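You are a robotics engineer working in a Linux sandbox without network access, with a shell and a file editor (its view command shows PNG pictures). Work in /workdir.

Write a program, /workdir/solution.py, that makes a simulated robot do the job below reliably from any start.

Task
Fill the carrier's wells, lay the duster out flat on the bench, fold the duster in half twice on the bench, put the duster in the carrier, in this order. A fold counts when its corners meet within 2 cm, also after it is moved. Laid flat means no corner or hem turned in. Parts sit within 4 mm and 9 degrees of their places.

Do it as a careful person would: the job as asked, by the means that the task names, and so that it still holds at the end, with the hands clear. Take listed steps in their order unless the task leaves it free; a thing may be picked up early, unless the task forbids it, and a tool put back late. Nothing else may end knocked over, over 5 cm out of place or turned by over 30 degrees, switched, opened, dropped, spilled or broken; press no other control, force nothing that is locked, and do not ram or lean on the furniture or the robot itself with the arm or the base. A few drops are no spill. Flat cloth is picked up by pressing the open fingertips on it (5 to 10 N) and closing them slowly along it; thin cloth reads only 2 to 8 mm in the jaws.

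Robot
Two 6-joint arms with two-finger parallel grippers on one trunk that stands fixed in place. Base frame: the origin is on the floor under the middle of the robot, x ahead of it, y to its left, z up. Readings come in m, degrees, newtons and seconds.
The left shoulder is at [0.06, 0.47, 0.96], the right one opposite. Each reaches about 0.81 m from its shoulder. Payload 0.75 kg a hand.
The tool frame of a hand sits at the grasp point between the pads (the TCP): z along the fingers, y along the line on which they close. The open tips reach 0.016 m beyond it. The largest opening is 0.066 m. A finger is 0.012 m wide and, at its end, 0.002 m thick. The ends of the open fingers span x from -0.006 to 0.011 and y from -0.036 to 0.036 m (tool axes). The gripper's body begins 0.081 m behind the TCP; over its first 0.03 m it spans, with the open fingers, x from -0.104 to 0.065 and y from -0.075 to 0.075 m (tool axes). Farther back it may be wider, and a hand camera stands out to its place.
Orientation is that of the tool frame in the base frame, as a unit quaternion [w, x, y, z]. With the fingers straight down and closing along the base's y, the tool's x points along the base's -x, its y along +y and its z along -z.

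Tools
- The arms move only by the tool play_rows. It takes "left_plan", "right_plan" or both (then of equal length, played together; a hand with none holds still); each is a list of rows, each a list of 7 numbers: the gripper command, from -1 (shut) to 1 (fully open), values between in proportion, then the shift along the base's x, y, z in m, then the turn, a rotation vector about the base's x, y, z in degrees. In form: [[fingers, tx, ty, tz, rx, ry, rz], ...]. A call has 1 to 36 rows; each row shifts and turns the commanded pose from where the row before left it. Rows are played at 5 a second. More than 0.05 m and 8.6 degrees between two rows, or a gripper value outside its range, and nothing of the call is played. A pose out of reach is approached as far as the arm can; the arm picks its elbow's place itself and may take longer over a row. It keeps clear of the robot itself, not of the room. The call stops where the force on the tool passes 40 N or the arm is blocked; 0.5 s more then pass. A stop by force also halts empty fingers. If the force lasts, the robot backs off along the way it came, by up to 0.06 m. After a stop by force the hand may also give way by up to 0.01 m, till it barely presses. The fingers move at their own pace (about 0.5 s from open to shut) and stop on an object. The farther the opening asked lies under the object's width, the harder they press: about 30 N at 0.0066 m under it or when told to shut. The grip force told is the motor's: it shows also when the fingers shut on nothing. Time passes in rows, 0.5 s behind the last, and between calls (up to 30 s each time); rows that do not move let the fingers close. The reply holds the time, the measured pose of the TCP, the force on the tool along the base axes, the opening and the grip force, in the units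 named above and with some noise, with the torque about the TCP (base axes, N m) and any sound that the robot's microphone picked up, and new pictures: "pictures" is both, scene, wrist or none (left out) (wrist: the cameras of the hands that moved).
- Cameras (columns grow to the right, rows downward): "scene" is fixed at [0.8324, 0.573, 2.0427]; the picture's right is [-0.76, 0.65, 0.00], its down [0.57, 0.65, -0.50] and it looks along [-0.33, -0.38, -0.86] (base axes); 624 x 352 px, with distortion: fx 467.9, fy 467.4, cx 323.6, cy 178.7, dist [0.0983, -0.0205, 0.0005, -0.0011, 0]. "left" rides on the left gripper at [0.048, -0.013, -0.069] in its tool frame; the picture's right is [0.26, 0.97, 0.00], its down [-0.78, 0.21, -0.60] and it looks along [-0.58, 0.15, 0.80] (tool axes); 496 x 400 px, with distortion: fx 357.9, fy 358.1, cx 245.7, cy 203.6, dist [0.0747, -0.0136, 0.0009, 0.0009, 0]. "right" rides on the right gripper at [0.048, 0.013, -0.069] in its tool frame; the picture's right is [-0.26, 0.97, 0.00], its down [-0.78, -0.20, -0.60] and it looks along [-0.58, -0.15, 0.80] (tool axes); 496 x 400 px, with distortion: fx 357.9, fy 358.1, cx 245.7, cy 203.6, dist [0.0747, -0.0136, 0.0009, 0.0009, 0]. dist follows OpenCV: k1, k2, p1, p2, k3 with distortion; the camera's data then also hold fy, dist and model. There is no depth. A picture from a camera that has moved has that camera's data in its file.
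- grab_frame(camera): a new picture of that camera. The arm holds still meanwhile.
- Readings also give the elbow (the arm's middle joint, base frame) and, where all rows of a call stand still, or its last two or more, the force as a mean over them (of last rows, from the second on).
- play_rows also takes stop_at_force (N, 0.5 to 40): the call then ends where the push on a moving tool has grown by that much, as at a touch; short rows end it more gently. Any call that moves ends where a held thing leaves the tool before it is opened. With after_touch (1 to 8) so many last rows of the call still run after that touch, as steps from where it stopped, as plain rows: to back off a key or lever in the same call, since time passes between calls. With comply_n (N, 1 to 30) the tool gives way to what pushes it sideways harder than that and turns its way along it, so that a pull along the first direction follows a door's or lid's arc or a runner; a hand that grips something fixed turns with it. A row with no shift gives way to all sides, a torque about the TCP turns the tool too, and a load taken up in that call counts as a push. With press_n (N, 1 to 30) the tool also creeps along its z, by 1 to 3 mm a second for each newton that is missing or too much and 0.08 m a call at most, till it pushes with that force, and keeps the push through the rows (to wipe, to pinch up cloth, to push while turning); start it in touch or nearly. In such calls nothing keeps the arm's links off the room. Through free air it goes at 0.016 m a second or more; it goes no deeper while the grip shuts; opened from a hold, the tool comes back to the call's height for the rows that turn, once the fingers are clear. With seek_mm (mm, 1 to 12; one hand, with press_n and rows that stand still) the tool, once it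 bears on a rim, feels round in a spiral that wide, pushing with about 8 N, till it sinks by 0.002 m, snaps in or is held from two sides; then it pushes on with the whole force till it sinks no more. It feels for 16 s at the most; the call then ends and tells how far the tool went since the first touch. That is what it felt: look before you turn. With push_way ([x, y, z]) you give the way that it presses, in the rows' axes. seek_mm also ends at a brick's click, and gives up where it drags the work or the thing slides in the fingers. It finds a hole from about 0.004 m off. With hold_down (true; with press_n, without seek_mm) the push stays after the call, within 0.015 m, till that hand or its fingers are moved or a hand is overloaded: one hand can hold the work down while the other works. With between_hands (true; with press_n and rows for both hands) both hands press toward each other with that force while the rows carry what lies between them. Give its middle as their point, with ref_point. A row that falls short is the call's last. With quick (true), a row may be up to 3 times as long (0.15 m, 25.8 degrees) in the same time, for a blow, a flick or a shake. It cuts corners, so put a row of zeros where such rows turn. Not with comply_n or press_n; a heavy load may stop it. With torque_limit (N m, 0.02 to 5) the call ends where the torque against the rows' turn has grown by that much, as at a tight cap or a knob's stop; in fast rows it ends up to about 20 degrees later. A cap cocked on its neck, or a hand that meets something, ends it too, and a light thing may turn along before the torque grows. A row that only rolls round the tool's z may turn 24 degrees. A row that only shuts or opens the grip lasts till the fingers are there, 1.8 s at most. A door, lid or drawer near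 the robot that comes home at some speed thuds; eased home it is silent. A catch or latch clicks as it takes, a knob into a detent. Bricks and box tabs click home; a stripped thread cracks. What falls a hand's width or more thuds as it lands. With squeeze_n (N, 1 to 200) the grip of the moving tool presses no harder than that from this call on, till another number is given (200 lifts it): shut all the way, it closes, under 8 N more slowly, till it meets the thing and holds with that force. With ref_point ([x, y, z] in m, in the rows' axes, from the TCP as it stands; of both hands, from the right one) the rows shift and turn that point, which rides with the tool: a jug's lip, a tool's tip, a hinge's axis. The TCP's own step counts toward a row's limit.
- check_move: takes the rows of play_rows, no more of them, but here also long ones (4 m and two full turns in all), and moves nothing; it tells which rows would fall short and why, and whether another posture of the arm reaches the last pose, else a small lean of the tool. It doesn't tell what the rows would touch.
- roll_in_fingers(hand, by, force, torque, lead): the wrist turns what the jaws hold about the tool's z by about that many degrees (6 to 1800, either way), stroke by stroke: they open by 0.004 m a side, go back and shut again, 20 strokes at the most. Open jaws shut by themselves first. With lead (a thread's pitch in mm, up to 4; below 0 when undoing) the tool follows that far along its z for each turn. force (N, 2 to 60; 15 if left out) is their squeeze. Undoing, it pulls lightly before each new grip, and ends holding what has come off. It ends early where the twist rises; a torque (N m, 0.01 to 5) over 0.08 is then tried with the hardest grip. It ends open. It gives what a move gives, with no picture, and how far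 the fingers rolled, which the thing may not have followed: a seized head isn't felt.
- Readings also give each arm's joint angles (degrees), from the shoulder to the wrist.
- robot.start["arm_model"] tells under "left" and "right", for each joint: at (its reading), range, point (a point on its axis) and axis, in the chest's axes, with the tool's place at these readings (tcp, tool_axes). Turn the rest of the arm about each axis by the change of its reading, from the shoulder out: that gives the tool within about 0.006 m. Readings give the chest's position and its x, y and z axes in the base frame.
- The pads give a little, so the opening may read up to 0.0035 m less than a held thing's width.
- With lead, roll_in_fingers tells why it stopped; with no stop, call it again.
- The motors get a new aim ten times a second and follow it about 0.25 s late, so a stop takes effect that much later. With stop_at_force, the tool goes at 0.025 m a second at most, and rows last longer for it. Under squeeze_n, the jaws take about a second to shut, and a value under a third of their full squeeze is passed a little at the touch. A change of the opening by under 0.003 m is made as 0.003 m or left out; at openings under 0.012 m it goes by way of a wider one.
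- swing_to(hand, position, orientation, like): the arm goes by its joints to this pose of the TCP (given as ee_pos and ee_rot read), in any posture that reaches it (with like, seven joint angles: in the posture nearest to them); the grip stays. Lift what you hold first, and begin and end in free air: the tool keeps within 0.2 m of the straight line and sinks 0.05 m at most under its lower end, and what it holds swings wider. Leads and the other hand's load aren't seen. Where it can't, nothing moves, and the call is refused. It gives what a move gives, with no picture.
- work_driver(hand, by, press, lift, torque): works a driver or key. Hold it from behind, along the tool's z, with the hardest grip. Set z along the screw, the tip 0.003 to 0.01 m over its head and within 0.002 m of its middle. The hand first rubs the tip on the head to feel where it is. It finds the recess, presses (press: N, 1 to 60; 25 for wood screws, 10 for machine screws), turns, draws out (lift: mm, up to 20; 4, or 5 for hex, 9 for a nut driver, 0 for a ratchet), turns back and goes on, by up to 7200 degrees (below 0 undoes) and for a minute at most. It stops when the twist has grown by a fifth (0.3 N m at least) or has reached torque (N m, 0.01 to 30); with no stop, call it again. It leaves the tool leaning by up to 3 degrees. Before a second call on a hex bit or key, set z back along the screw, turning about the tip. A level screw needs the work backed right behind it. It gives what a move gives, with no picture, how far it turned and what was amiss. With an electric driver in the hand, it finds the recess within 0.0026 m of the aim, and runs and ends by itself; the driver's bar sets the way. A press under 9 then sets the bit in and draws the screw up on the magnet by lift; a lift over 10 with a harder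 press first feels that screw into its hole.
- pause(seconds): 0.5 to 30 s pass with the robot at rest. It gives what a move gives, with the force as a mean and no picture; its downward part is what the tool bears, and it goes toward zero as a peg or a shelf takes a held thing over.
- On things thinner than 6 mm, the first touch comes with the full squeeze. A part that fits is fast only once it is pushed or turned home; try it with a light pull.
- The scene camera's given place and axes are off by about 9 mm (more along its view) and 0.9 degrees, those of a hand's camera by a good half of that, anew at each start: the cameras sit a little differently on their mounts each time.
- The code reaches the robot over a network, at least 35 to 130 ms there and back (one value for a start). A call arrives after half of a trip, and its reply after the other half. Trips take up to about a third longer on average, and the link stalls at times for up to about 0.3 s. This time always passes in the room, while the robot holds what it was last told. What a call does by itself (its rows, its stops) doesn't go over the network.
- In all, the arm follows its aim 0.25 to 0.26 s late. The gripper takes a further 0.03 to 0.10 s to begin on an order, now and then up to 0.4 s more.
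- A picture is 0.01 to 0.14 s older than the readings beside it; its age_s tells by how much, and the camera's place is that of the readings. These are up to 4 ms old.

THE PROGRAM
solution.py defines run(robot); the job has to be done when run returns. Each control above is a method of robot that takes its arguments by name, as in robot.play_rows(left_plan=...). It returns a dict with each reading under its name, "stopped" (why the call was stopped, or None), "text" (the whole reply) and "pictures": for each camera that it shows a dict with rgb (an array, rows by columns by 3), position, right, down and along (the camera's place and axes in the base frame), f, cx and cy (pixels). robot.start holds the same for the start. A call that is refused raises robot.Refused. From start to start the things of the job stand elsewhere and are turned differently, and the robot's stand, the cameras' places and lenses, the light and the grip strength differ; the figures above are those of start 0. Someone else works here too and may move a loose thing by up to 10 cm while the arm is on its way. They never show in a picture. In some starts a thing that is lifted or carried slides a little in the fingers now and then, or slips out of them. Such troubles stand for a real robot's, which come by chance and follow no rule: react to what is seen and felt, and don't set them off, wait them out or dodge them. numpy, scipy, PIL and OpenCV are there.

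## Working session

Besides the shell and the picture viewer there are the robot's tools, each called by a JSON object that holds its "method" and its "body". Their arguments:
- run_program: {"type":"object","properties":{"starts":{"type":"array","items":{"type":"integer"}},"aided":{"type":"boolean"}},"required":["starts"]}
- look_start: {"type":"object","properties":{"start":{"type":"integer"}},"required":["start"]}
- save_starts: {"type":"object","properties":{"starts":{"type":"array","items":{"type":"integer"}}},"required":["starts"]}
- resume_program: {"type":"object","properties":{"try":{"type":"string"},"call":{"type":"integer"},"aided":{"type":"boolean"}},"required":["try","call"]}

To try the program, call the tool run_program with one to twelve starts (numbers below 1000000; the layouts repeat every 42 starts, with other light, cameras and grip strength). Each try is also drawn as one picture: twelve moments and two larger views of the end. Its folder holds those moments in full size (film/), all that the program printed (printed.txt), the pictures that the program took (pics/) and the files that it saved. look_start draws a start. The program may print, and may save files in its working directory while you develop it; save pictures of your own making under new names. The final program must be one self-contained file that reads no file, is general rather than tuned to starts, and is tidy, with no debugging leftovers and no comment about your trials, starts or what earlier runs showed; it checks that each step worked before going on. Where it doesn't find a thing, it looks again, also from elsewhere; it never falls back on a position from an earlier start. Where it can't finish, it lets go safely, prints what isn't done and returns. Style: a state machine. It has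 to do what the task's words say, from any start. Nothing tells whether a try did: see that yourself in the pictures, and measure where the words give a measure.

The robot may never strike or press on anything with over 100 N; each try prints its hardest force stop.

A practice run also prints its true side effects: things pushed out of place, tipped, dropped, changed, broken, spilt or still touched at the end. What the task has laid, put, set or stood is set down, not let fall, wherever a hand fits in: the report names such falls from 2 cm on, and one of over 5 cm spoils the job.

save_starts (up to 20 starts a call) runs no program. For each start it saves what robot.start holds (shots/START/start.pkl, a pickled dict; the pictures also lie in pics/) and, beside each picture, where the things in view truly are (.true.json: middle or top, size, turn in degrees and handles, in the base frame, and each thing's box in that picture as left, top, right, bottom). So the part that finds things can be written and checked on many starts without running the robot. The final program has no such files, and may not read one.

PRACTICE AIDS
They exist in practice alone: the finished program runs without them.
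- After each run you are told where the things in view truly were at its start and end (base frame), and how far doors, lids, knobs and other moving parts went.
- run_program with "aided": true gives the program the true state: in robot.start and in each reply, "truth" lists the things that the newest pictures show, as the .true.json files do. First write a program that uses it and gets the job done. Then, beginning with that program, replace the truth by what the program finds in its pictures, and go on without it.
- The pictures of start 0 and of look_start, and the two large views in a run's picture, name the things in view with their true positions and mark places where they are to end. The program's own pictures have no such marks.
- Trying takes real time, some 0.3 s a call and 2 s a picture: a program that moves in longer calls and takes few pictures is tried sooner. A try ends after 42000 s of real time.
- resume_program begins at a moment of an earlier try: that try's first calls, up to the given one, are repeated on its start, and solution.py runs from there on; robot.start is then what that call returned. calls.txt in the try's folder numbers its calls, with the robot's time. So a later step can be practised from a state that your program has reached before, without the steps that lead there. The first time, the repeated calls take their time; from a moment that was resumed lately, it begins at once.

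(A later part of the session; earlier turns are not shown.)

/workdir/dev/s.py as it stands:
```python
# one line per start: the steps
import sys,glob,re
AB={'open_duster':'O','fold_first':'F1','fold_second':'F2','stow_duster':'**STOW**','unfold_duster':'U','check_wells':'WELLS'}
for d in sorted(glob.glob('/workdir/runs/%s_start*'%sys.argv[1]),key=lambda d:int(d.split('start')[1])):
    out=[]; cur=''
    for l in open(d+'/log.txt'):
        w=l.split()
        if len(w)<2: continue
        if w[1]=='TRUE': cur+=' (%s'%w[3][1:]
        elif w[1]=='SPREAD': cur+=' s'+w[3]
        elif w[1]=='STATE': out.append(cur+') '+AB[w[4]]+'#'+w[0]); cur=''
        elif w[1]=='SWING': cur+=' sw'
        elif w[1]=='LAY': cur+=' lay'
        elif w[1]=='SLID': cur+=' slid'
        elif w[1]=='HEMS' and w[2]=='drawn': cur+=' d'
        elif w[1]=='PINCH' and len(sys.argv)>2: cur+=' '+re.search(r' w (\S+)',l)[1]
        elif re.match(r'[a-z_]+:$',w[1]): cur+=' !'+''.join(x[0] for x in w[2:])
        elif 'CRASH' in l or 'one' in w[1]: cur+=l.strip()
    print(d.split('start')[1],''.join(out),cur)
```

{"method": "run_program", "body": {"starts": [144,146,149,150,151,152,153,154,155,156,157,158], "aided": true}}

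```text
start 144: the program ran to its end; ended at 623 s after 381 calls; force stops 0; side effects: none; picture: runs/219_start144/film.png
truly, at the start (base frame, m): screen spray middle [0.591, -0.338, 0.796], turned -86.0 degrees; contact cleaner middle [0.581, -0.208, 0.791], turned -86.0 degrees; dusting brush middle [0.572, -0.084, 0.784], turned -86.0 degrees; heat paste middle [0.596, -0.403, 0.767], turned -86.0 degrees; solder dispenser middle [0.586, -0.273, 0.775], turned -86.0 degrees; fuse pack middle [0.576, -0.143, 0.77], turned -86.0 degrees; duster middle [0.475, 0.188, 0.761], its own corners [[0.449, 0.195, 0.741], [0.396, 0.125, 0.761], [0.601, 0.163, 0.741], [0.51, 0.294, 0.742]], 24% lying open; bench top [0.567, -0.182, 0.74], turned -89.0 degrees; carrier top [0.38, -0.199, 0.744], turned -89.0 degrees; house-call carrier middle [0.38, -0.264, 0.757], turned -89.0 degrees; long steel tray middle [0.584, -0.243, 0.746], turned -86.0 degrees
truly, at the end (base frame, m): screen spray middle [0.453, -0.343, 0.796], turned -35.0 degrees; contact cleaner middle [0.454, -0.407, 0.791], turned -104.0 degrees; dusting brush middle [0.384, -0.343, 0.784], turned -90.0 degrees; heat paste middle [0.384, -0.406, 0.767], turned -93.0 degrees; solder dispenser middle [0.314, -0.344, 0.775], turned -73.0 degrees; fuse pack middle [0.314, -0.406, 0.77], turned -89.0 degrees; duster middle [0.371, -0.207, 0.748], its own corners [[0.296, -0.126, 0.747], [0.295, -0.128, 0.756], [0.293, -0.13, 0.757], [0.294, -0.125, 0.745]], 27% lying open; bench top [0.567, -0.182, 0.74], turned -89.0 degrees; carrier top [0.379, -0.199, 0.744], turned -90.0 degrees; blue plug middle [0.292, 0.601, 0.746], turned -89.0 degrees; blue lead middle [0.423, 0.6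, 0.743]; white plug middle [0.288, 0.655, 0.746], turned -89.0 degrees; folded blue t-shirt middle [0.458, -0.667, 0.769], turned -88.0 degrees; white lead middle [0.422, 0.655, 0.743]; folded blue t-shirt middle [0.465, -0.675, 0.749], turned -91.0 degrees; yellow plug middle [0.296, 0.711, 0.746], turned -89.0 degrees

start 146: the program ran to its end; ended at 934 s after 560 calls; force stops 0; side effects: none; picture: runs/219_start146/film.png
truly, at the start (base frame, m): screen spray middle [0.602, -0.273, 0.796], turned -84.0 degrees; contact cleaner middle [0.589, -0.144, 0.791], turned -84.0 degrees; dusting brush middle [0.576, -0.019, 0.784], turned -84.0 degrees; heat paste middle [0.608, -0.338, 0.767], turned -84.0 degrees; solder dispenser middle [0.595, -0.208, 0.775], turned -84.0 degrees; fuse pack middle [0.582, -0.079, 0.77], turned -84.0 degrees; duster middle [0.459, 0.246, 0.761], its own corners [[0.432, 0.25, 0.741], [0.386, 0.176, 0.761], [0.587, 0.233, 0.741], [0.484, 0.355, 0.742]], 24% lying open; folded blue t-shirt middle [0.523, -0.607, 0.769], turned -83.0 degrees; folded blue t-shirt middle [0.53, -0.614, 0.749], turned -85.0 degrees
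truly, at the end (base frame, m): screen spray middle [0.488, -0.284, 0.796], turned -38.0 degrees; contact cleaner middle [0.494, -0.346, 0.791], turned -89.0 degrees; dusting brush middle [0.419, -0.292, 0.784], turned -68.0 degrees; heat paste middle [0.426, -0.353, 0.767], turned -73.0 degrees; solder dispenser middle [0.349, -0.299, 0.775], turned -88.0 degrees; fuse pack middle [0.356, -0.361, 0.77], turned -84.0 degrees; duster middle [0.398, -0.155, 0.748], its own corners [[0.314, -0.084, 0.745], [0.313, -0.088, 0.756], [0.31, -0.085, 0.748], [0.311, -0.085, 0.746]], 26% lying open; bench top [0.585, -0.114, 0.74], turned -84.0 degrees; carrier top [0.401, -0.148, 0.744], turned -84.0 degrees; folded blue t-shirt middle [0.523, -0.607, 0.769], turned -83.0 degrees; folded blue t-shirt middle [0.53, -0.614, 0.749], turned -85.0 degrees; house-call carrier middle [0.407, -0.213, 0.757], turned -84.0 degrees

start 149: the program ran to its end; ended at 845 s after 545 calls; force stops 0; side effects: none; picture: runs/219_start149/film.png
truly, at the start (base frame, m): screen spray middle [0.57, -0.324, 0.796], turned -95.0 degrees; contact cleaner middle [0.581, -0.194, 0.791], turned -95.0 degrees; dusting brush middle [0.591, -0.07, 0.784], turned -95.0 degrees; heat paste middle [0.565, -0.388, 0.767], turned -95.0 degrees; solder dispenser middle [0.576, -0.259, 0.775], turned -95.0 degrees; fuse pack middle [0.586, -0.129, 0.77], turned -95.0 degrees; duster middle [0.512, 0.229, 0.761], its own corners [[0.487, 0.238, 0.741], [0.429, 0.172, 0.761], [0.636, 0.196, 0.741], [0.555, 0.333, 0.742]], 24% lying open; bench top [0.579, -0.146, 0.74], turned -93.0 degrees; carrier top [0.391, -0.15, 0.744], turned -93.0 degrees; folded blue t-shirt middle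 [0.438, -0.623, 0.769], turned -92.0 degrees; folded blue t-shirt middle [0.443, -0.631, 0.749], turned -95.0 degrees
truly, at the end (base frame, m): screen spray middle [0.454, -0.298, 0.796], turned -53.0 degrees; contact cleaner middle [0.45, -0.362, 0.791], turned -112.0 degrees; dusting brush middle [0.386, -0.296, 0.784], turned -149.0 degrees; heat paste middle [0.382, -0.358, 0.767], turned -97.0 degrees; solder dispenser middle [0.316, -0.292, 0.775], turned -76.0 degrees; fuse pack middle [0.312, -0.355, 0.77], turned -94.0 degrees; duster middle [0.382, -0.154, 0.748], its own corners [[0.31, -0.072, 0.745], [0.311, -0.07, 0.761], [0.308, -0.069, 0.747], [0.312, -0.069, 0.746]], 25% lying open; bench top [0.579, -0.146, 0.74], turned -93.0 degrees; carrier top [0.391, -0.151, 0.744], turned -93.0 degrees; folded blue t-shirt middle [0.438, -0.623, 0.769], turned -92.0 degrees; folded blue t-shirt middle [0.443, -0.631, 0.749], turned -95.0 degrees; house-call carrier middle [0.387, -0.216, 0.757], turned -93.0 degrees

start 150: the program ran to its end; ended at 1187 s after 720 calls; force stops 0; side effects: none; picture: runs/219_start150/film.png
truly, at the start (base frame, m): screen spray middle [0.613, -0.348, 0.796], turned -87.0 degrees; contact cleaner middle [0.607, -0.218, 0.791], turned -87.0 degrees; dusting brush middle [0.601, -0.094, 0.784], turned -87.0 degrees; heat paste middle [0.616, -0.413, 0.767], turned -87.0 degrees; solder dispenser middle [0.61, -0.283, 0.775], turned -87.0 degrees; fuse pack middle [0.604, -0.153, 0.77], turned -87.0 degrees; duster middle [0.494, 0.202, 0.761], its own corners [[0.468, 0.208, 0.741], [0.416, 0.137, 0.761], [0.621, 0.181, 0.741], [0.526, 0.31, 0.742]], 24% lying open; carrier top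 [0.409, -0.187, 0.744], turned -88.0 degrees; folded blue t-shirt middle [0.501, -0.653, 0.769], turned -87.0 degrees; folded blue t-shirt middle [0.508, -0.66, 0.749], turned -89.0 degrees
truly, at the end (base frame, m): screen spray middle [0.487, -0.328, 0.796], turned -26.0 degrees; contact cleaner middle [0.489, -0.391, 0.791], turned -93.0 degrees; dusting brush middle [0.419, -0.331, 0.784], turned -137.0 degrees; heat paste middle [0.421, -0.395, 0.767], turned -67.0 degrees; solder dispenser middle [0.348, -0.335, 0.775], turned -85.0 degrees; fuse pack middle [0.352, -0.398, 0.77], turned -88.0 degrees; duster middle [0.366, 0.164, 0.748], its own corners [[0.329, 0.279, 0.741], [0.517, 0.116, 0.743], [0.274, 0.043, 0.746], [0.456, 0.191, 0.741]], 42% lying open; bench top [0.596, -0.165, 0.74], turned -88.0 degrees; carrier top [0.409, -0.187, 0.744], turned -88.0 degrees; blue plug middle [0.299, 0.609, 0.746], turned -88.0 degrees; folded blue t-shirt middle [0.501, -0.653, 0.769], turned -87.0 degrees; folded blue t-shirt middle [0.508, -0.66, 0.749], turned -89.0 degrees; house-call carrier middle [0.412, -0.252, 0.757], turned -88.0 degrees

start 151: the program ran to its end; ended at 594 s after 366 calls; force stops 0; side effects: none; picture: runs/219_start151/film.png
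truly, at the start (base frame, m): screen spray middle [0.594, -0.363, 0.796], turned -84.0 degrees; contact cleaner middle [0.581, -0.234, 0.791], turned -84.0 degrees; dusting brush middle [0.569, -0.109, 0.784], turned -84.0 degrees; heat paste middle [0.6, -0.428, 0.767], turned -84.0 degrees; solder dispenser middle [0.587, -0.298, 0.775], turned -84.0 degrees; fuse pack middle [0.575, -0.169, 0.77], turned -84.0 degrees; duster middle [0.458, 0.161, 0.761], its own corners [[0.432, 0.166, 0.741], [0.382, 0.094, 0.761], [0.585, 0.143, 0.741], [0.488, 0.269, 0.742]], 24% lying open; bench top [0.569, -0.204, 0.74], turned -87.0 degrees; carrier top [0.383, -0.23, 0.744], turned -87.0 degrees; folded blue t-shirt middle [0.486, -0.694, 0.769], turned -85.0 degrees; folded blue t-shirt middle [0.493, -0.701, 0.749], turned -88.0 degrees
truly, at the end (base frame, m): screen spray middle [0.465, -0.368, 0.796], turned -31.0 degrees; contact cleaner middle [0.47, -0.432, 0.791], turned -102.0 degrees; dusting brush middle [0.396, -0.373, 0.784], turned -112.0 degrees; heat paste middle [0.4, -0.437, 0.767], turned 160.0 degrees; duster middle [0.377, -0.232, 0.748], its own corners [[0.298, -0.157, 0.747], [0.291, -0.158, 0.749], [0.289, -0.16, 0.749], [0.294, -0.157, 0.745]], 27% lying open; bench top [0.569, -0.204, 0.74], turned -87.0 degrees; carrier top [0.384, -0.23, 0.744], turned -86.0 degrees; blue plug middle [0.254, 0.563, 0.746], turned -87.0 degrees; blue lead middle [0.384, 0.57, 0.743]; white lead middle [0.381, 0.625, 0.743]; white plug middle [0.247, 0.618, 0.746], turned -87.0 degrees; yellow plug middle [0.252, 0.673, 0.746], turned -87.0 degrees; yellow lead middle [0.378, 0.68, 0.743]; house-call carrier middle [0.388, -0.295, 0.757], turned -86.0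 degrees; folded blue t-shirt middle [0.486, -0.694, 0.769], turned -85.0 degrees; blue plug middle [0.515, 0.579, 0.746], turned -87.0 degrees

start 152: the program ran to its end; ended at 1190 s after 701 calls; force stops 0; side effects: none; picture: runs/219_start152/film.png
truly, at the start (base frame, m): screen spray middle [0.624, -0.416, 0.796], turned -86.0 degrees; contact cleaner middle [0.614, -0.286, 0.791], turned -86.0 degrees; dusting brush middle [0.605, -0.162, 0.784], turned -86.0 degrees; heat paste middle [0.628, -0.481, 0.767], turned -86.0 degrees; solder dispenser middle [0.619, -0.351, 0.775], turned -86.0 degrees; fuse pack middle [0.61, -0.222, 0.77], turned -86.0 degrees; duster middle [0.504, 0.124, 0.761], its own corners [[0.478, 0.13, 0.741], [0.426, 0.058, 0.761], [0.63, 0.103, 0.741], [0.536, 0.231, 0.742]], 24% lying open; bench top [0.607, -0.243, 0.74], turned -88.0 degrees; house-call carrier middle [0.423, -0.331, 0.757], turned -88.0 degrees; long steel tray middle [0.617, -0.321, 0.746], turned -86.0 degrees
truly, at the end (base frame, m): screen spray middle [0.499, -0.406, 0.796], turned -33.0 degrees; contact cleaner middle [0.501, -0.47, 0.791], turned -103.0 degrees; dusting brush middle [0.43, -0.41, 0.784], turned -93.0 degrees; heat paste middle [0.432, -0.472, 0.767], turned -175.0 degrees; solder dispenser middle [0.359, -0.413, 0.775], turned -85.0 degrees; fuse pack middle [0.362, -0.476, 0.77], turned -87.0 degrees; duster middle [0.375, 0.279, 0.745], its own corners [[0.293, 0.357, 0.745], [0.293, 0.357, 0.743], [0.291, 0.349, 0.741], [0.31, 0.354, 0.747]], 26% lying open; bench top [0.607, -0.243, 0.74], turned -88.0 degrees; carrier top [0.421, -0.266, 0.744], turned -88.0 degrees; house-call carrier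 middle [0.423, -0.331, 0.757], turned -88.0 degrees; folded blue t-shirt middle [0.514, -0.732, 0.769], turned -86.0 degrees; folded blue t-shirt middle [0.52, -0.739, 0.749], turned -89.0 degrees

start 153: the program ran to its end; ended at 1177 s after 724 calls; force stops 3, the hardest at 44 N; side effects: none; picture: runs/219_start153/film.png
truly, at the start (base frame, m): screen spray middle [0.602, -0.38, 0.796], turned -87.0 degrees; contact cleaner middle [0.596, -0.25, 0.791], turned -87.0 degrees; dusting brush middle [0.591, -0.125, 0.784], turned -87.0 degrees; heat paste middle [0.605, -0.445, 0.767], turned -87.0 degrees; solder dispenser middle [0.599, -0.315, 0.775], turned -87.0 degrees; fuse pack middle [0.593, -0.185, 0.77], turned -87.0 degrees; duster middle [0.504, 0.18, 0.761], its own corners [[0.478, 0.188, 0.741], [0.422, 0.12, 0.761], [0.629, 0.151, 0.741], [0.543, 0.285, 0.742]], 24% lying open; bench top [0.583, -0.193, 0.74], turned -91.0 degrees; carrier top [0.395, -0.203, 0.744], turned -91.0 degrees; house-call carrier middle [0.394, -0.268, 0.757], turned -91.0 degrees; long steel tray middle [0.598, -0.285, 0.746], turned -87.0 degrees
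truly, at the end (base frame, m): screen spray middle [0.465, -0.349, 0.796], turned -39.0 degrees; contact cleaner middle [0.464, -0.412, 0.791], turned -98.0 degrees; dusting brush middle [0.397, -0.347, 0.784], turned -128.0 degrees; heat paste middle [0.396, -0.412, 0.767], turned 32.0 degrees; solder dispenser middle [0.325, -0.347, 0.775], turned -77.0 degrees; fuse pack middle [0.324, -0.409, 0.77], turned -91.0 degrees; duster middle [0.37, 0.15, 0.742], its own corners [[0.289, 0.314, 0.756], [0.286, 0.313, 0.741], [0.298, -0.02, 0.741], [0.298, -0.015, 0.743]], 51% lying open; bench top [0.583, -0.193, 0.74], turned -91.0 degrees; carrier top [0.396, -0.203, 0.744], turned -91.0 degrees; folded blue t-shirt middle [0.458, -0.674, 0.769], turned -90.0 degrees; folded blue t-shirt middle [0.464, -0.682, 0.749], turned -93.0 degrees; house-call carrier middle [0.394, -0.268, 0.757], turned -91.0 degrees

start 154: the program ran to its end; ended at 686 s after 421 calls; force stops 0; side effects: none; picture: runs/219_start154/film.png
truly, at the start (base frame, m): screen spray middle [0.597, -0.335, 0.796], turned -91.0 degrees; contact cleaner middle [0.6, -0.205, 0.791], turned -91.0 degrees; dusting brush middle [0.602, -0.08, 0.784], turned -91.0 degrees; heat paste middle [0.596, -0.4, 0.767], turned -91.0 degrees; solder dispenser middle [0.598, -0.27, 0.775], turned -91.0 degrees; fuse pack middle [0.601, -0.14, 0.77], turned -91.0 degrees; duster middle [0.502, 0.182, 0.761], its own corners [[0.476, 0.189, 0.741], [0.422, 0.12, 0.761], [0.627, 0.157, 0.741], [0.537, 0.289, 0.742]], 24% lying open; carrier top [0.405, -0.204, 0.744], turned -90.0 degrees; folded blue t-shirt middle [0.483, -0.673, 0.769], turned -88.0 degrees; folded blue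 t-shirt middle [0.49, -0.68, 0.749], turned -91.0 degrees
truly, at the end (base frame, m): screen spray middle [0.478, -0.348, 0.796], turned -41.0 degrees; contact cleaner middle [0.479, -0.411, 0.791], turned -110.0 degrees; dusting brush middle [0.409, -0.349, 0.784], turned -81.0 degrees; heat paste middle [0.41, -0.412, 0.767], turned -100.0 degrees; solder dispenser middle [0.339, -0.35, 0.775], turned -88.0 degrees; fuse pack middle [0.339, -0.413, 0.77], turned -90.0 degrees; duster middle [0.402, -0.211, 0.748], its own corners [[0.332, -0.134, 0.747], [0.318, -0.129, 0.746], [0.317, -0.132, 0.755], [0.326, -0.133, 0.745]], 26% lying open; bench top [0.593, -0.188, 0.74], turned -90.0 degrees; carrier top [0.405, -0.204, 0.744], turned -90.0 degrees; folded blue t-shirt middle [0.483, -0.673, 0.769], turned -88.0 degrees; folded blue t-shirt middle [0.49, -0.68, 0.749], turned -91.0 degrees; house-call carrier middle [0.405, -0.269, 0.757], turned -90.0 degrees

start 155: the program ran to its end; ended at 1162 s after 671 calls; force stops 0; side effects: none; picture: runs/219_start155/film.png
truly, at the start (base frame, m): screen spray middle [0.61, -0.368, 0.796], turned -87.0 degrees; contact cleaner middle [0.604, -0.238, 0.791], turned -87.0 degrees; dusting brush middle [0.598, -0.113, 0.784], turned -87.0 degrees; heat paste middle [0.613, -0.432, 0.767], turned -87.0 degrees; solder dispenser middle [0.607, -0.303, 0.775], turned -87.0 degrees; fuse pack middle [0.601, -0.173, 0.77], turned -87.0 degrees; duster middle [0.489, 0.191, 0.761], its own corners [[0.463, 0.197, 0.741], [0.411, 0.126, 0.761], [0.616, 0.169, 0.741], [0.522, 0.298, 0.742]], 24% lying open; bench top [0.59, -0.177, 0.74], turned -88.0 degrees; carrier top [0.403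, -0.198, 0.744], turned -88.0 degrees; house-call carrier middle [0.405, -0.263, 0.757], turned -88.0 degrees; long steel tray middle [0.606, -0.273, 0.746], turned -87.0 degrees
truly, at the end (base frame, m): screen spray middle [0.473, -0.341, 0.796], turned -37.0 degrees; contact cleaner middle [0.475, -0.405, 0.791], turned -96.0 degrees; dusting brush middle [0.404, -0.343, 0.784], turned -157.0 degrees; heat paste middle [0.405, -0.406, 0.767], turned -97.0 degrees; solder dispenser middle [0.333, -0.345, 0.775], turned -85.0 degrees; fuse pack middle [0.336, -0.408, 0.77], turned 91.0 degrees; duster middle [0.571, 0.122, 0.751], its own corners [[0.531, -0.034, 0.753], [0.459, 0.06, 0.754], [0.611, 0.32, 0.757], [0.582, 0.089, 0.774]], 33% lying open; bench top [0.59, -0.177, 0.74], turned -88.0 degrees; carrier top [0.398, -0.199, 0.744], turned -89.0 degrees; folded blue t-shirt middle [0.492, -0.665, 0.769], turned -87.0 degrees; folded blue t-shirt middle [0.499, -0.672, 0.749], turned -90.0 degrees; house-call carrier middle [0.399, -0.264, 0.757], turned -89.0 degrees

start 156: the program ran to its end; ended at 644 s after 388 calls; force stops 0; side effects: none; picture: runs/219_start156/film.png
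truly, at the start (base frame, m): screen spray middle [0.624, -0.358, 0.796], turned -84.0 degrees; contact cleaner middle [0.61, -0.228, 0.791], turned -84.0 degrees; dusting brush middle [0.597, -0.104, 0.784], turned -84.0 degrees; heat paste middle [0.631, -0.422, 0.767], turned -84.0 degrees; solder dispenser middle [0.617, -0.293, 0.775], turned -84.0 degrees; fuse pack middle [0.603, -0.164, 0.77], turned -84.0 degrees; duster middle [0.492, 0.198, 0.761], its own corners [[0.466, 0.203, 0.741], [0.415, 0.131, 0.761], [0.619, 0.179, 0.741], [0.522, 0.306, 0.742]], 24% lying open; carrier top [0.414, -0.193, 0.744], turned -87.0 degrees; house-call carrier middle [0.418, -0.258, 0.757], turned -87.0 degrees; long steel tray middle [0.614, -0.263, 0.746], turned -84.0 degrees; folded blue t-shirt middle [0.515, -0.658, 0.769], turned -86.0 degrees
truly, at the end (base frame, m): screen spray middle [0.495, -0.333, 0.796], turned -30.0 degrees; contact cleaner middle [0.498, -0.396, 0.791], turned -92.0 degrees; dusting brush middle [0.427, -0.337, 0.784], turned -132.0 degrees; heat paste middle [0.429, -0.4, 0.767], turned -81.0 degrees; solder dispenser middle [0.356, -0.341, 0.775], turned -83.0 degrees; fuse pack middle [0.359, -0.405, 0.77], turned -86.0 degrees; duster middle [0.408, -0.198, 0.748], its own corners [[0.327, -0.123, 0.747], [0.325, -0.121, 0.749], [0.323, -0.123, 0.752], [0.324, -0.123, 0.745]], 25% lying open; bench top [0.601, -0.168, 0.74], turned -87.0 degrees; carrier top [0.414, -0.193, 0.744], turned -87.0 degrees; folded blue t-shirt middle [0.515, -0.658, 0.769], turned -86.0 degrees; folded blue t-shirt middle [0.521, -0.665, 0.749], turned -88.0 degrees; house-call carrier middle [0.418, -0.258, 0.757], turned -87.0 degrees

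start 157: the program ran to its end; ended at 1196 s after 748 calls; force stops 0; side effects: none; picture: runs/219_start157/film.png
truly, at the start (base frame, m): screen spray middle [0.556, -0.295, 0.796], turned -91.0 degrees; contact cleaner middle [0.557, -0.165, 0.791], turned -91.0 degrees; dusting brush middle [0.559, -0.04, 0.784], turned -91.0 degrees; heat paste middle [0.555, -0.36, 0.767], turned -91.0 degrees; solder dispenser middle [0.556, -0.23, 0.775], turned -91.0 degrees; fuse pack middle [0.558, -0.1, 0.77], turned -91.0 degrees; duster middle [0.478, 0.225, 0.761], its own corners [[0.452, 0.232, 0.741], [0.397, 0.164, 0.761], [0.603, 0.196, 0.741], [0.517, 0.33, 0.742]], 24% lying open; carrier top [0.371, -0.159, 0.744], turned -91.0 degrees; folded blue t-shirt middle [0.435, -0.63, 0.769], turned -90.0 degrees; folded blue t-shirt middle [0.441, -0.637, 0.749], turned -93.0 degrees
truly, at the end (base frame, m): screen spray middle [0.44, -0.305, 0.796], turned -61.0 degrees; contact cleaner middle [0.438, -0.369, 0.791], turned -101.0 degrees; dusting brush middle [0.372, -0.303, 0.784], turned -78.0 degrees; heat paste middle [0.37, -0.367, 0.767], turned -63.0 degrees; solder dispenser middle [0.301, -0.303, 0.775], turned -82.0 degrees; fuse pack middle [0.302, -0.366, 0.77], turned -92.0 degrees; duster middle [0.398, 0.224, 0.744], its own corners [[0.303, 0.283, 0.744], [0.302, 0.28, 0.745], [0.303, 0.266, 0.759], [0.304, 0.285, 0.743]], 27% lying open; bench top [0.559, -0.148, 0.74], turned -91.0 degrees; carrier top [0.371, -0.159, 0.744], turned -91.0 degrees; folded blue t-shirt middle [0.435, -0.63, 0.769], turned -90.0 degrees; folded blue t-shirt middle [0.441, -0.637, 0.749], turned -93.0 degrees; house-call carrier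 middle [0.37, -0.224, 0.757], turned -91.0 degrees

start 158: the program ran to its end; ended at 1181 s after 679 calls; force stops 0; side effects: none; picture: runs/219_start158/film.png
truly, at the start (base frame, m): screen spray middle [0.593, -0.278, 0.796], turned -91.0 degrees; contact cleaner middle [0.596, -0.148, 0.791], turned -91.0 degrees; dusting brush middle [0.598, -0.023, 0.784], turned -91.0 degrees; heat paste middle [0.592, -0.343, 0.767], turned -91.0 degrees; solder dispenser middle [0.594, -0.213, 0.775], turned -91.0 degrees; fuse pack middle [0.597, -0.083, 0.77], turned -91.0 degrees; duster middle [0.523, 0.249, 0.761], its own corners [[0.498, 0.258, 0.741], [0.439, 0.193, 0.761], [0.647, 0.215, 0.741], [0.566, 0.353, 0.742]], 24% lying open; carrier top [0.399, -0.129, 0.744], turned -94.0 degrees; folded blue t-shirt middle [0.442, -0.602, 0.769], turned -93.0 degrees; folded blue t-shirt middle [0.448, -0.61, 0.749], turned -95.0 degrees
truly, at the end (base frame, m): screen spray middle [0.461, -0.277, 0.796], turned -56.0 degrees; contact cleaner middle [0.458, -0.341, 0.791], turned -105.0 degrees; dusting brush middle [0.393, -0.275, 0.784], turned -148.0 degrees; heat paste middle [0.39, -0.336, 0.767], turned -97.0 degrees; solder dispenser middle [0.323, -0.27, 0.775], turned -76.0 degrees; fuse pack middle [0.319, -0.333, 0.77], turned -94.0 degrees; duster middle [0.475, 0.26, 0.749], its own corners [[0.386, 0.386, 0.749], [0.611, 0.333, 0.748], [0.592, 0.352, 0.754], [0.335, 0.184, 0.743]], 38% lying open; bench top [0.587, -0.127, 0.74], turned -94.0 degrees; carrier top [0.399, -0.129, 0.744], turned -94.0 degrees; folded blue t-shirt middle [0.442, -0.602, 0.769], turned -93.0 degrees; folded blue t-shirt middle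 [0.448, -0.61, 0.749], turned -95.0 degrees; house-call carrier middle [0.395, -0.194, 0.757], turned -94.0 degrees
```

```bash
cd /workdir/dev; python3 s.py 219 2>&1 | head -150
```

```text
144  (.24) O#203 slid (.33) O#215 d lay (.0) F1#265 d s11 s0 (.51) F2#316 s14 s16 (.27) **STOW**#346 slid s21 s11 (.27) **STOW**#358 s5 s7 (.27) WELLS#378 381 Done.
146  (.24) O#224 slid (.34) O#234 d lay (.95) O#277 sw (.98) F1#327 d s5 s0 (.51) F2#376 slid s7 s0 (.51) F2#392 s18 (.26) U#418 (.41) U#434 (.49) F1#448 d s7 s0 (.52) F2#495 s9 s17 (.27) **STOW**#523 slid s11 s11 (.27) **STOW**#535 s7 s7 (.26) WELLS#557 560 Done.
149  !tccsootf (.24) O#226 slid (.31) O#234 d lay (.99) F1#276 d s45 (.51) U#325 (.6) F1#343 d d d sw !tdlhdnls (.0) F1#433 d s6 s5 (.51) F2#480 s7 s20 (.26) **STOW**#508 slid s5 s18 (.26) **STOW**#520 s4 s2 (.25) WELLS#542 545 Done.
150  (.24) O#228 slid (.31) O#238 d lay (.0) F1#280 d d s14 s9 (.52) F2#348 slid s13 s8 (.51) F2#364 !tfgnghotd s12 s9 (.51) F2#391 !tfgnghotd s14 s7 (.5) F2#418 (.27) U#444 (.39) U#458 (.47) U#472 slid (.47) O#486 d lay (.74) O#528 sw (.0) O#563 !thdngttd (.0) O#582 slid (.93) O#594 !thdngttd (.93) O#611 d lay (.0) O#650 slid (.93) O#665 (.36) O#680  sw
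151  (.24) O#182 slid (.32) O#192 d lay (.99) F1#248 d s11 s10 (.52) F2#299 s9 s18 (.27) **STOW**#329 slid s11 s19 (.27) **STOW**#343 s5 s11 (.27) WELLS#363 366 Done.
152  (.24) O#192 slid (.32) O#202 d lay (.9) O#269 sw (.99) F1#306 d s20 s0 (.51) F2#356 slid s13 s0 (.53) F2#372 s9 s21 (.27) **STOW**#400 slid s7 s19 (.27) **STOW**#414 (.27) U#430 (.25) O#458 slid (.24) O#470 d lay (.5) O#517 slid (.51) O#527 d lay (.76) O#579 sw (.0) F1#616 d s26 s6 (.52) F2#663 slid s26 s6 (.51) F2#679 
153  (.24) O#185 slid (.32) O#193 d lay (.99) F1#259 d s28 s0 (.52) F2#317 !tfgnghotd s35 s0 (.5) F2#346 !tfgnghotd s35 s0 (.5) F2#375 (.25) U#399 (.46) O#414 !tfgnhotd (.46) O#474 !tfgnhotd (.46) O#537 d lay (.58) O#577 d lay (.79) O#617 sw (.0) F1#652 d s15 s7 (.52) F2#702  !alotdsb
154  (.24) O#228 slid (.31) O#238 d lay (.98) F1#290 d s5 s5 (.52) F2#354 s10 s18 (.26) **STOW**#382 slid s12 s20 (.27) **STOW**#396 s5 s18 (.26) WELLS#418 421 Done.
155  !apioor !tfpinlwiws !tfmtfp (.24) O#313 slid (.32) O#323 d lay (.97) F1#377 d s15 s18 (.52) F2#425 s13 s18 (.27) **STOW**#453 slid s17 s0 (.27) **STOW**#467 !tfgnhotd s13 s8 (.27) **STOW**#488 !tfgnhotd s14 s6 (.26) **STOW**#509 !tfgnhotd s14 s13 (.26) **STOW**#528 !tfgnhotd s14 s4 (.26) **STOW**#547 slid s13 s3 (.25) **STOW**#561 !tfgnhotd s15 s0 (.27) U#582 (.43) O#597 sw (.3) O#630 slid (.31) O#640  d lay
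156  (.24) O#221 slid (.32) O#231 d lay (.97) F1#272 d s12 s21 (.52) F2#323 s9 s12 (.27) **STOW**#351 slid s9 s6 (.27) **STOW**#365 s3 s6 (.25) WELLS#385 388 Done.
157  !thpsootf !thpsootf (.24) O#250 slid (.32) O#262 d lay (.98) F1#314 d d s19 s19 (.52) F2#380 slid s20 s9 (.51) F2#396 !alotdsb s16 s8 (.52) F2#427 !tfgnghotd s11 s8 (.51) F2#456 slid s10 s8 (.51) F2#474 !tfgnghotd s8 s7 (.52) F2#503 !tfgnghotd s17 s7 (.5) F2#532 slid s20 s7 (.51) U#550 (.63) F1#568 d s39 (.5) U#613 (.61) F1#629 d s9 s0 (.51) F2#678 s24 (.27) U#704  !tfgnhotd
158  (.24) O#197 slid (.33) O#205 d lay (.86) O#248 sw (.25) O#297 slid (.26) O#307 slid (.26) O#317 slid (.25) O#327 slid (.26) O#337 (.46) O#354 slid (.46) O#364 slid (.45) O#374 !thdngttd (.47) O#400 d lay !apioor d lay !apioor (.57) O#453 d lay (.98) O#495 slid (.94) O#509 sw (.0) F1#544 d s7 s6 (.51) F2#591 slid s8 s6 (.52) F2#609 s10 s40 (.26) U#639 (.37) U#655 
```

```bash
cd /workdir/dev; cat g_job.py
```

```text
from e_cloth import *


# ---------------------------------------------------------------- the state machine

class Job:
    """Each state is a method that does one step, checks it and returns the next state."""

    patience = 1300     # seconds

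    def __init__(self, robot):
        self.rig = Rig(robot)
        self.calibration = Calibration(self.rig)
        self.parts = make_parts()
        self.waiting = list(self.parts)
        self.held = self.goals = None       # the carried part in the tool frame, and where it may go
        self.outline = self.expected = None     # the duster as last seen, and where to look for it next
        self.folds = None       # as last seen, since it lay flat; None: it has to be laid out
        self.layings = 0        # moves to lay it out; each leaves its corners a little rounder
        self.buried = []        # just after the second fold: the corners under it
        self.peelings = 0       # tries in a row to undo a bad fold
        self.stalls = 0         # steps in a row that have left its folds as they were
        self.hands = ClothHands(self.rig)
        self.opener = Opener(self.hands)
        self.setbacks = collections.Counter()       # of each state, in a row
        self.calibrated = self.parts_seen = self.stowed = self.stuck = False

    @property
    def carrier(self):
        return self.calibration.carrier

    def run(self, state):
        while state is not None:
            try:
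                done, state = state, state()
                self.setbacks[done] = 0
            except (Setback, self.rig.robot.Refused) as setback:
                print(f"{state.__name__}: {setback}")
                self.setbacks[state] += 1
                self.stuck = self.stuck or self.setbacks[state] > 7
                state = {self.recover: self.open_hands, self.open_hands: None, self.finish: None}.get(state, self.recover)
            if state == self.resume and (self.stuck or self.rig.reply["time"] > self.patience):
                state = self.finish
        self.report()

    def resume(self):
        """With empty hands: on to the first step that is not done."""
        if not self.calibrated:
            return self.get_ready
        if self.waiting:
            return self.take_part if self.parts_seen else self.find_parts
        return self.inspect_duster

    def recover(self):
        """After a setback: set down what is held."""
        self.parts_seen = False
        if self.hands.holds:
            self.hands.put_down()
        else:
            let_go(self.rig)
        return self.open_hands

    def open_hands(self):
        rig = self.rig
        for arm in rig.arms:
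            if arm.width < GAPE - 0.01:
                rig.set_grip(arm, GAPE)
            if self.waiting:
                rise(rig, arm)
            else:
                rig.move({arm: clear_of_bench(arm)}, speed=0.1)
        self.hands.holds.clear()
        return self.resume

    def finish(self):
        park(self.rig, *self.rig.arms)

    def report(self):
        undone = [f"the {part.name} is not in its well" for part in self.waiting]
        if self.folds != 2:
            undone.append("the duster is not laid flat and folded twice" if self.folds is None else "the duster is not folded twice")
        if not self.stowed:
            undone.append("the duster is not in the carrier")
        print("Not done: " + "; ".join(undone) + "." if undone else "Done.")

    def get_ready(self):
        rig = self.rig
        park(rig, rig.left, rig.right)
        guess = guess_carrier(rig)
        for arm, angles in ((rig.right, RIGHT_ANGLES), (rig.left, LEFT_ANGLES)):
            calibrate_fingers(rig, self.calibration, arm)
            calibrate_arm(rig, self.calibration, arm, guess, angles)
            park(rig, arm)
        self.calibrated = True
        return self.resume

    # -------- the wells

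    def solids(self, part, margin=0.0):
        return carrier_solids(self.carrier) + [solid(other, margin if other in self.waiting else margin / 2)
                                               for other in self.parts if other is not part and other.frame is not None]

    @property
    def glance(self):
        """A turn of the hand, so that each new try sees the parts from another side."""
        return (0, 50, -50)[self.setbacks[self.take_part] % 3]

    def look_at_wells(self, spot, distance, yaw=0.0):
        view, maps = look_down(self.rig, self.rig.right, spot, distance, yaw - 0.7 * self.rig.right.toward(spot))
        follow_carrier(self.calibration, view)
        for part in set(self.parts) - set(self.waiting):
            part.frame = well_frame(self.carrier, part.name)
        return view, maps

    def find_parts(self):
        """Look over the bench round the carrier until every loose part has been seen."""
        scores = dict.fromkeys(self.waiting, SURE)
        spots = [part.middle for part in self.waiting[:1] if part.frame is not None] + list(apply(self.carrier, [
            (0.2, 0.11, 0.03), (0.2, 0.0, 0.03), (0.2, -0.11, 0.03), (0.04, 0.07, 0), (0.02, -0.11, 0), (0.2, 0.22, 0),
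            (0.3, 0.1, 0), (0.3, -0.1, 0), (0.2, -0.24, 0), (0.0, -0.25, 0), (-0.06, 0.07, 0), (0.02, 0.26, 0)]))
        for number, spot in enumerate(spots):
            view, maps = look_down(self.rig, self.rig.right, spot, 0.34, self.glance / 2 - 0.7 * self.rig.right.toward(spot))
            for part in self.waiting:
                if scores[part] < 0.68:
                    scores[part] = part.find(view, maps, scores[part], part.handled or number > 2)
            if min(scores.values()) > (0.55 if number < 5 else SURE):
                break
        for part in self.waiting:
            if scores[part] == SURE:
                part.frame = None
        self.waiting.sort(key=lambda part: part.frame is None)
        self.parts_seen = True
        return self.take_part

    def take_part(self):
        rig, arm, part = self.rig, self.rig.right, self.waiting[0]
        if part.frame is None:
            raise Setback(f"the {part.name} is not found")
        if part.handled:
            self.look_at_wells(apply(self.carrier, WELLS_MIDDLE), 0.3)
        view, maps = look_down(rig, arm, part.middle, 0.21, self.glance - 0.5 * arm.toward(part.middle))
        if part.find(view, maps, SURE) == SURE:
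            raise Setback(f"the {part.name} is no longer where it was seen")
        if part.fallen:
            hide_ring(view, self.carrier, part)
            part.find(view, maps, SURE)
        well, part.handled = well_frame(self.carrier, part.name), True
        if length(apply(part.frame, UP * part.height) - apply(well, UP * part.height)) < 0.008:
            return self.check_part
        print(part.name, 'score', part.frame[:3, 3], part.frame[:3, 2], part.fallen)  # DEV
        hold, self.goals = plan_move(arm, part, self.carrier, self.solids(part, 0.003))
        if hold is None:
            self.waiting.append(self.waiting.pop(0))
            raise Setback(f"there is no room to take the {part.name}")
        grasp(rig, arm, part, hold)
        self.held = in_fingers(rig, arm, part, inverse(hold))
        return self.place_part

    def place_part(self):
        """Stand the part in its well or, where the grip does not allow that, in the compartment to take it anew."""
        rig, arm, part = self.rig, self.rig.right, self.waiting[0]
        aside = apply(self.carrier, COMPARTMENT)
        for goals in (self.goals, standing_aside(self.carrier, True), [part.frame]):
            _, goal = cheapest(arm, part, goals, inverse(self.held), SPARE / 2, self.solids(part))
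            way_ = None if goal is None else plan_carry(arm, part, self.held, goal @ inverse(self.held), self.solids(part, 0.012), aside)
            if way_ is not None:
                for leg in (way_[0], way_[1:], shifted(goal @ inverse(self.held), UP * 0.038)):
                    rig.move({arm: leg}, speed=0.1)
                    still_held(arm, part)
                self.held = in_fingers(rig, arm, part, self.held)
                if set_down(rig, arm, part, self.held, goal):
                    part.frame, part.fallen = goal, bool(goal[2, 2] < 0.5)
                    return self.check_part if length(gap(goal, well_frame(self.carrier, part.name))[3:]) < 0.005 else self.resume
        raise Setback(f"the {part.name} cannot be set down")

    def check_part(self):
        part = self.waiting[0]
        spot = 0.6 * part.middle + 0.4 * apply(self.carrier, WELLS_MIDDLE)
        for yaw in (0, 30):
            view, maps = self.look_at_wells(spot, 0.26, yaw)
            if seated(part, view, maps, well_frame(self.carrier, part.name)):
                self.waiting.pop(0)
                return self.resume
        raise Setback(f"the {part.name} is not seen in its well")

    # -------- the duster

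    def neat_folds(self):
        """How often the duster is seen to be neatly folded; None if it is not, nor lies flat within reach."""
        outline = self.outline
        folds = outline.folds({0: 0.004, 1: 0.005, 2: 0.012}.get(self.folds, min(0.0008 * self.layings, 0.007)))
        if folds == 0 and self.hands.overhang(outline.rim).max() > 0:
            return None
        for index, most in {1: ((0, 0.034), (3, 0.034)), 2: ((3, 0.017), (2, 0.026))}.get(folds, ()):
            if corner_spread(self.rig, outline.corners(), index, self.buried) > most + 0.004 * (folds == self.folds):
                return None
        return folds

    def inspect_duster(self):
        """See how the duster lies, and go on with the step that it is ready for."""
        self.hands.carrier, self.hands.solids = self.carrier, self.solids(None)
        self.outline = find_duster(self.rig, self.carrier, self.expected)
        self.expected, folds = self.outline.middle, self.neat_folds()
        draw(self.rig, self.outline, str(folds))  # DEV
        self.buried = []
        self.stowed = abs(apply(inverse(self.carrier), self.outline.rim) - COMPARTMENT)[:, :2].max() < 0.115
        self.stalls = self.stalls + 1 if folds is not None and folds == self.folds and not self.stowed else 0
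        step = self.duster_step(folds) if self.stalls < 7 else self.unfold_duster
        checkpoint(self, step)  # DEV
        return step

    def duster_step(self, folds):
        if folds is not None and folds <= (0 if self.folds is None else self.folds + 1):
            self.folds = folds
            return (self.fold_first, self.fold_second, self.check_wells if self.stowed else self.stow_duster)[folds]
        if self.folds is None:
            return self.open_duster
        return self.fold_first if self.peelings and self.outline.near_hem_free() else self.unfold_duster

    def unfold_duster(self):
        """Undo the last fold, which came out badly. Where that is not possible, the duster has to be laid out anew."""
        area, tools = self.outline.area / SIDE ** 2, None
        if 0.2 < area < 0.32 and self.peelings == 0:        # folded twice: the top corner goes back to the right
            tools = self.hands.peeling(self.outline, (0.05, -0.035), (0.05, -0.305))
        elif 0.32 < area < 0.47 and self.peelings == 1:     # after that: the lower left corner is laid bare
            tools = self.hands.peeling(self.outline, (0.055, -0.032), (0.275, -0.04))
        elif 0.47 < area < 0.6 and self.peelings < 2:       # folded once
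            tools = self.hands.peeling(self.outline, (0.05, -SIDE / 2), (0.27, -SIDE / 2))
        if tools is None:
            self.folds, self.peelings = None, 0
            self.opener.begin(folded=area < 0.4)
            return self.open_duster
        self.folds, self.peelings = 0, self.peelings + 1
        self.hands.peel(tools)
        self.expected = (self.expected + at_height(tools[-1][:3, 3], BENCH)) / 2
        return self.resume

    def open_duster(self):
        self.layings += 1
        self.opener.step(self.outline)
        self.expected = apply(lane(self.carrier, 0.275, -0.01), (0.15, 0.15, 0))
        return self.resume

    def fold_first(self):
        self.peelings = 0
        self.hands.take_hem(*self.outline.near_tips())
        self.hands.fold_square()
        self.expected = at_height((self.rig.left.tip + self.rig.right.tip) / 2, BENCH) + (SIDE / 4, 0, 0)
        return self.resume

    def fold_second(self):
        corners, self.peelings = self.outline.corners(), 0
        if not self.hands.strip_at_hand(corners):
            self.hands.shift_strip(corners)
        else:
            self.buried = self.hands.fold_strip(corners, self.setbacks[self.fold_second])
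            self.expected = (self.expected + corners[2:].mean(0)) / 2
        return self.resume

    def stow_duster(self):
        corners, place, behind = self.outline.corners(), self.hands.loading_place(), self.carrier[:3, 1]
        middle = apply(self.carrier, COMPARTMENT)
        if length(self.outline.middle - middle) < 0.1:
            self.hands.shift_packet(self.rig.right, corners + UP * FLOOR, middle - SIDE / 4 * behind)
        elif not self.hands.crease_at_hand(corners):
            self.hands.shift_packet(self.rig.left, corners, place)
            self.expected = place + SIDE / 4 * behind
        else:
            self.hands.stow_packet(corners)
            self.expected = middle
        return self.resume

    def check_wells(self):
        """At the end: see that every part still stands in its well."""
        missed = self.parts
        for yaw in (0, 30, -30):
            view, maps = self.look_at_wells(apply(self.carrier, WELLS_MIDDLE), 0.28, yaw)
            missed = [part for part in missed if not seated(part, view, maps, well_frame(self.carrier, part.name))]
            if not missed:
                return self.finish
        self.waiting = missed
        raise Setback(f"the {missed[0].name} is no longer seen in its well")


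def run(robot):
    job = Job(robot)
    job.run(job.resume)
```

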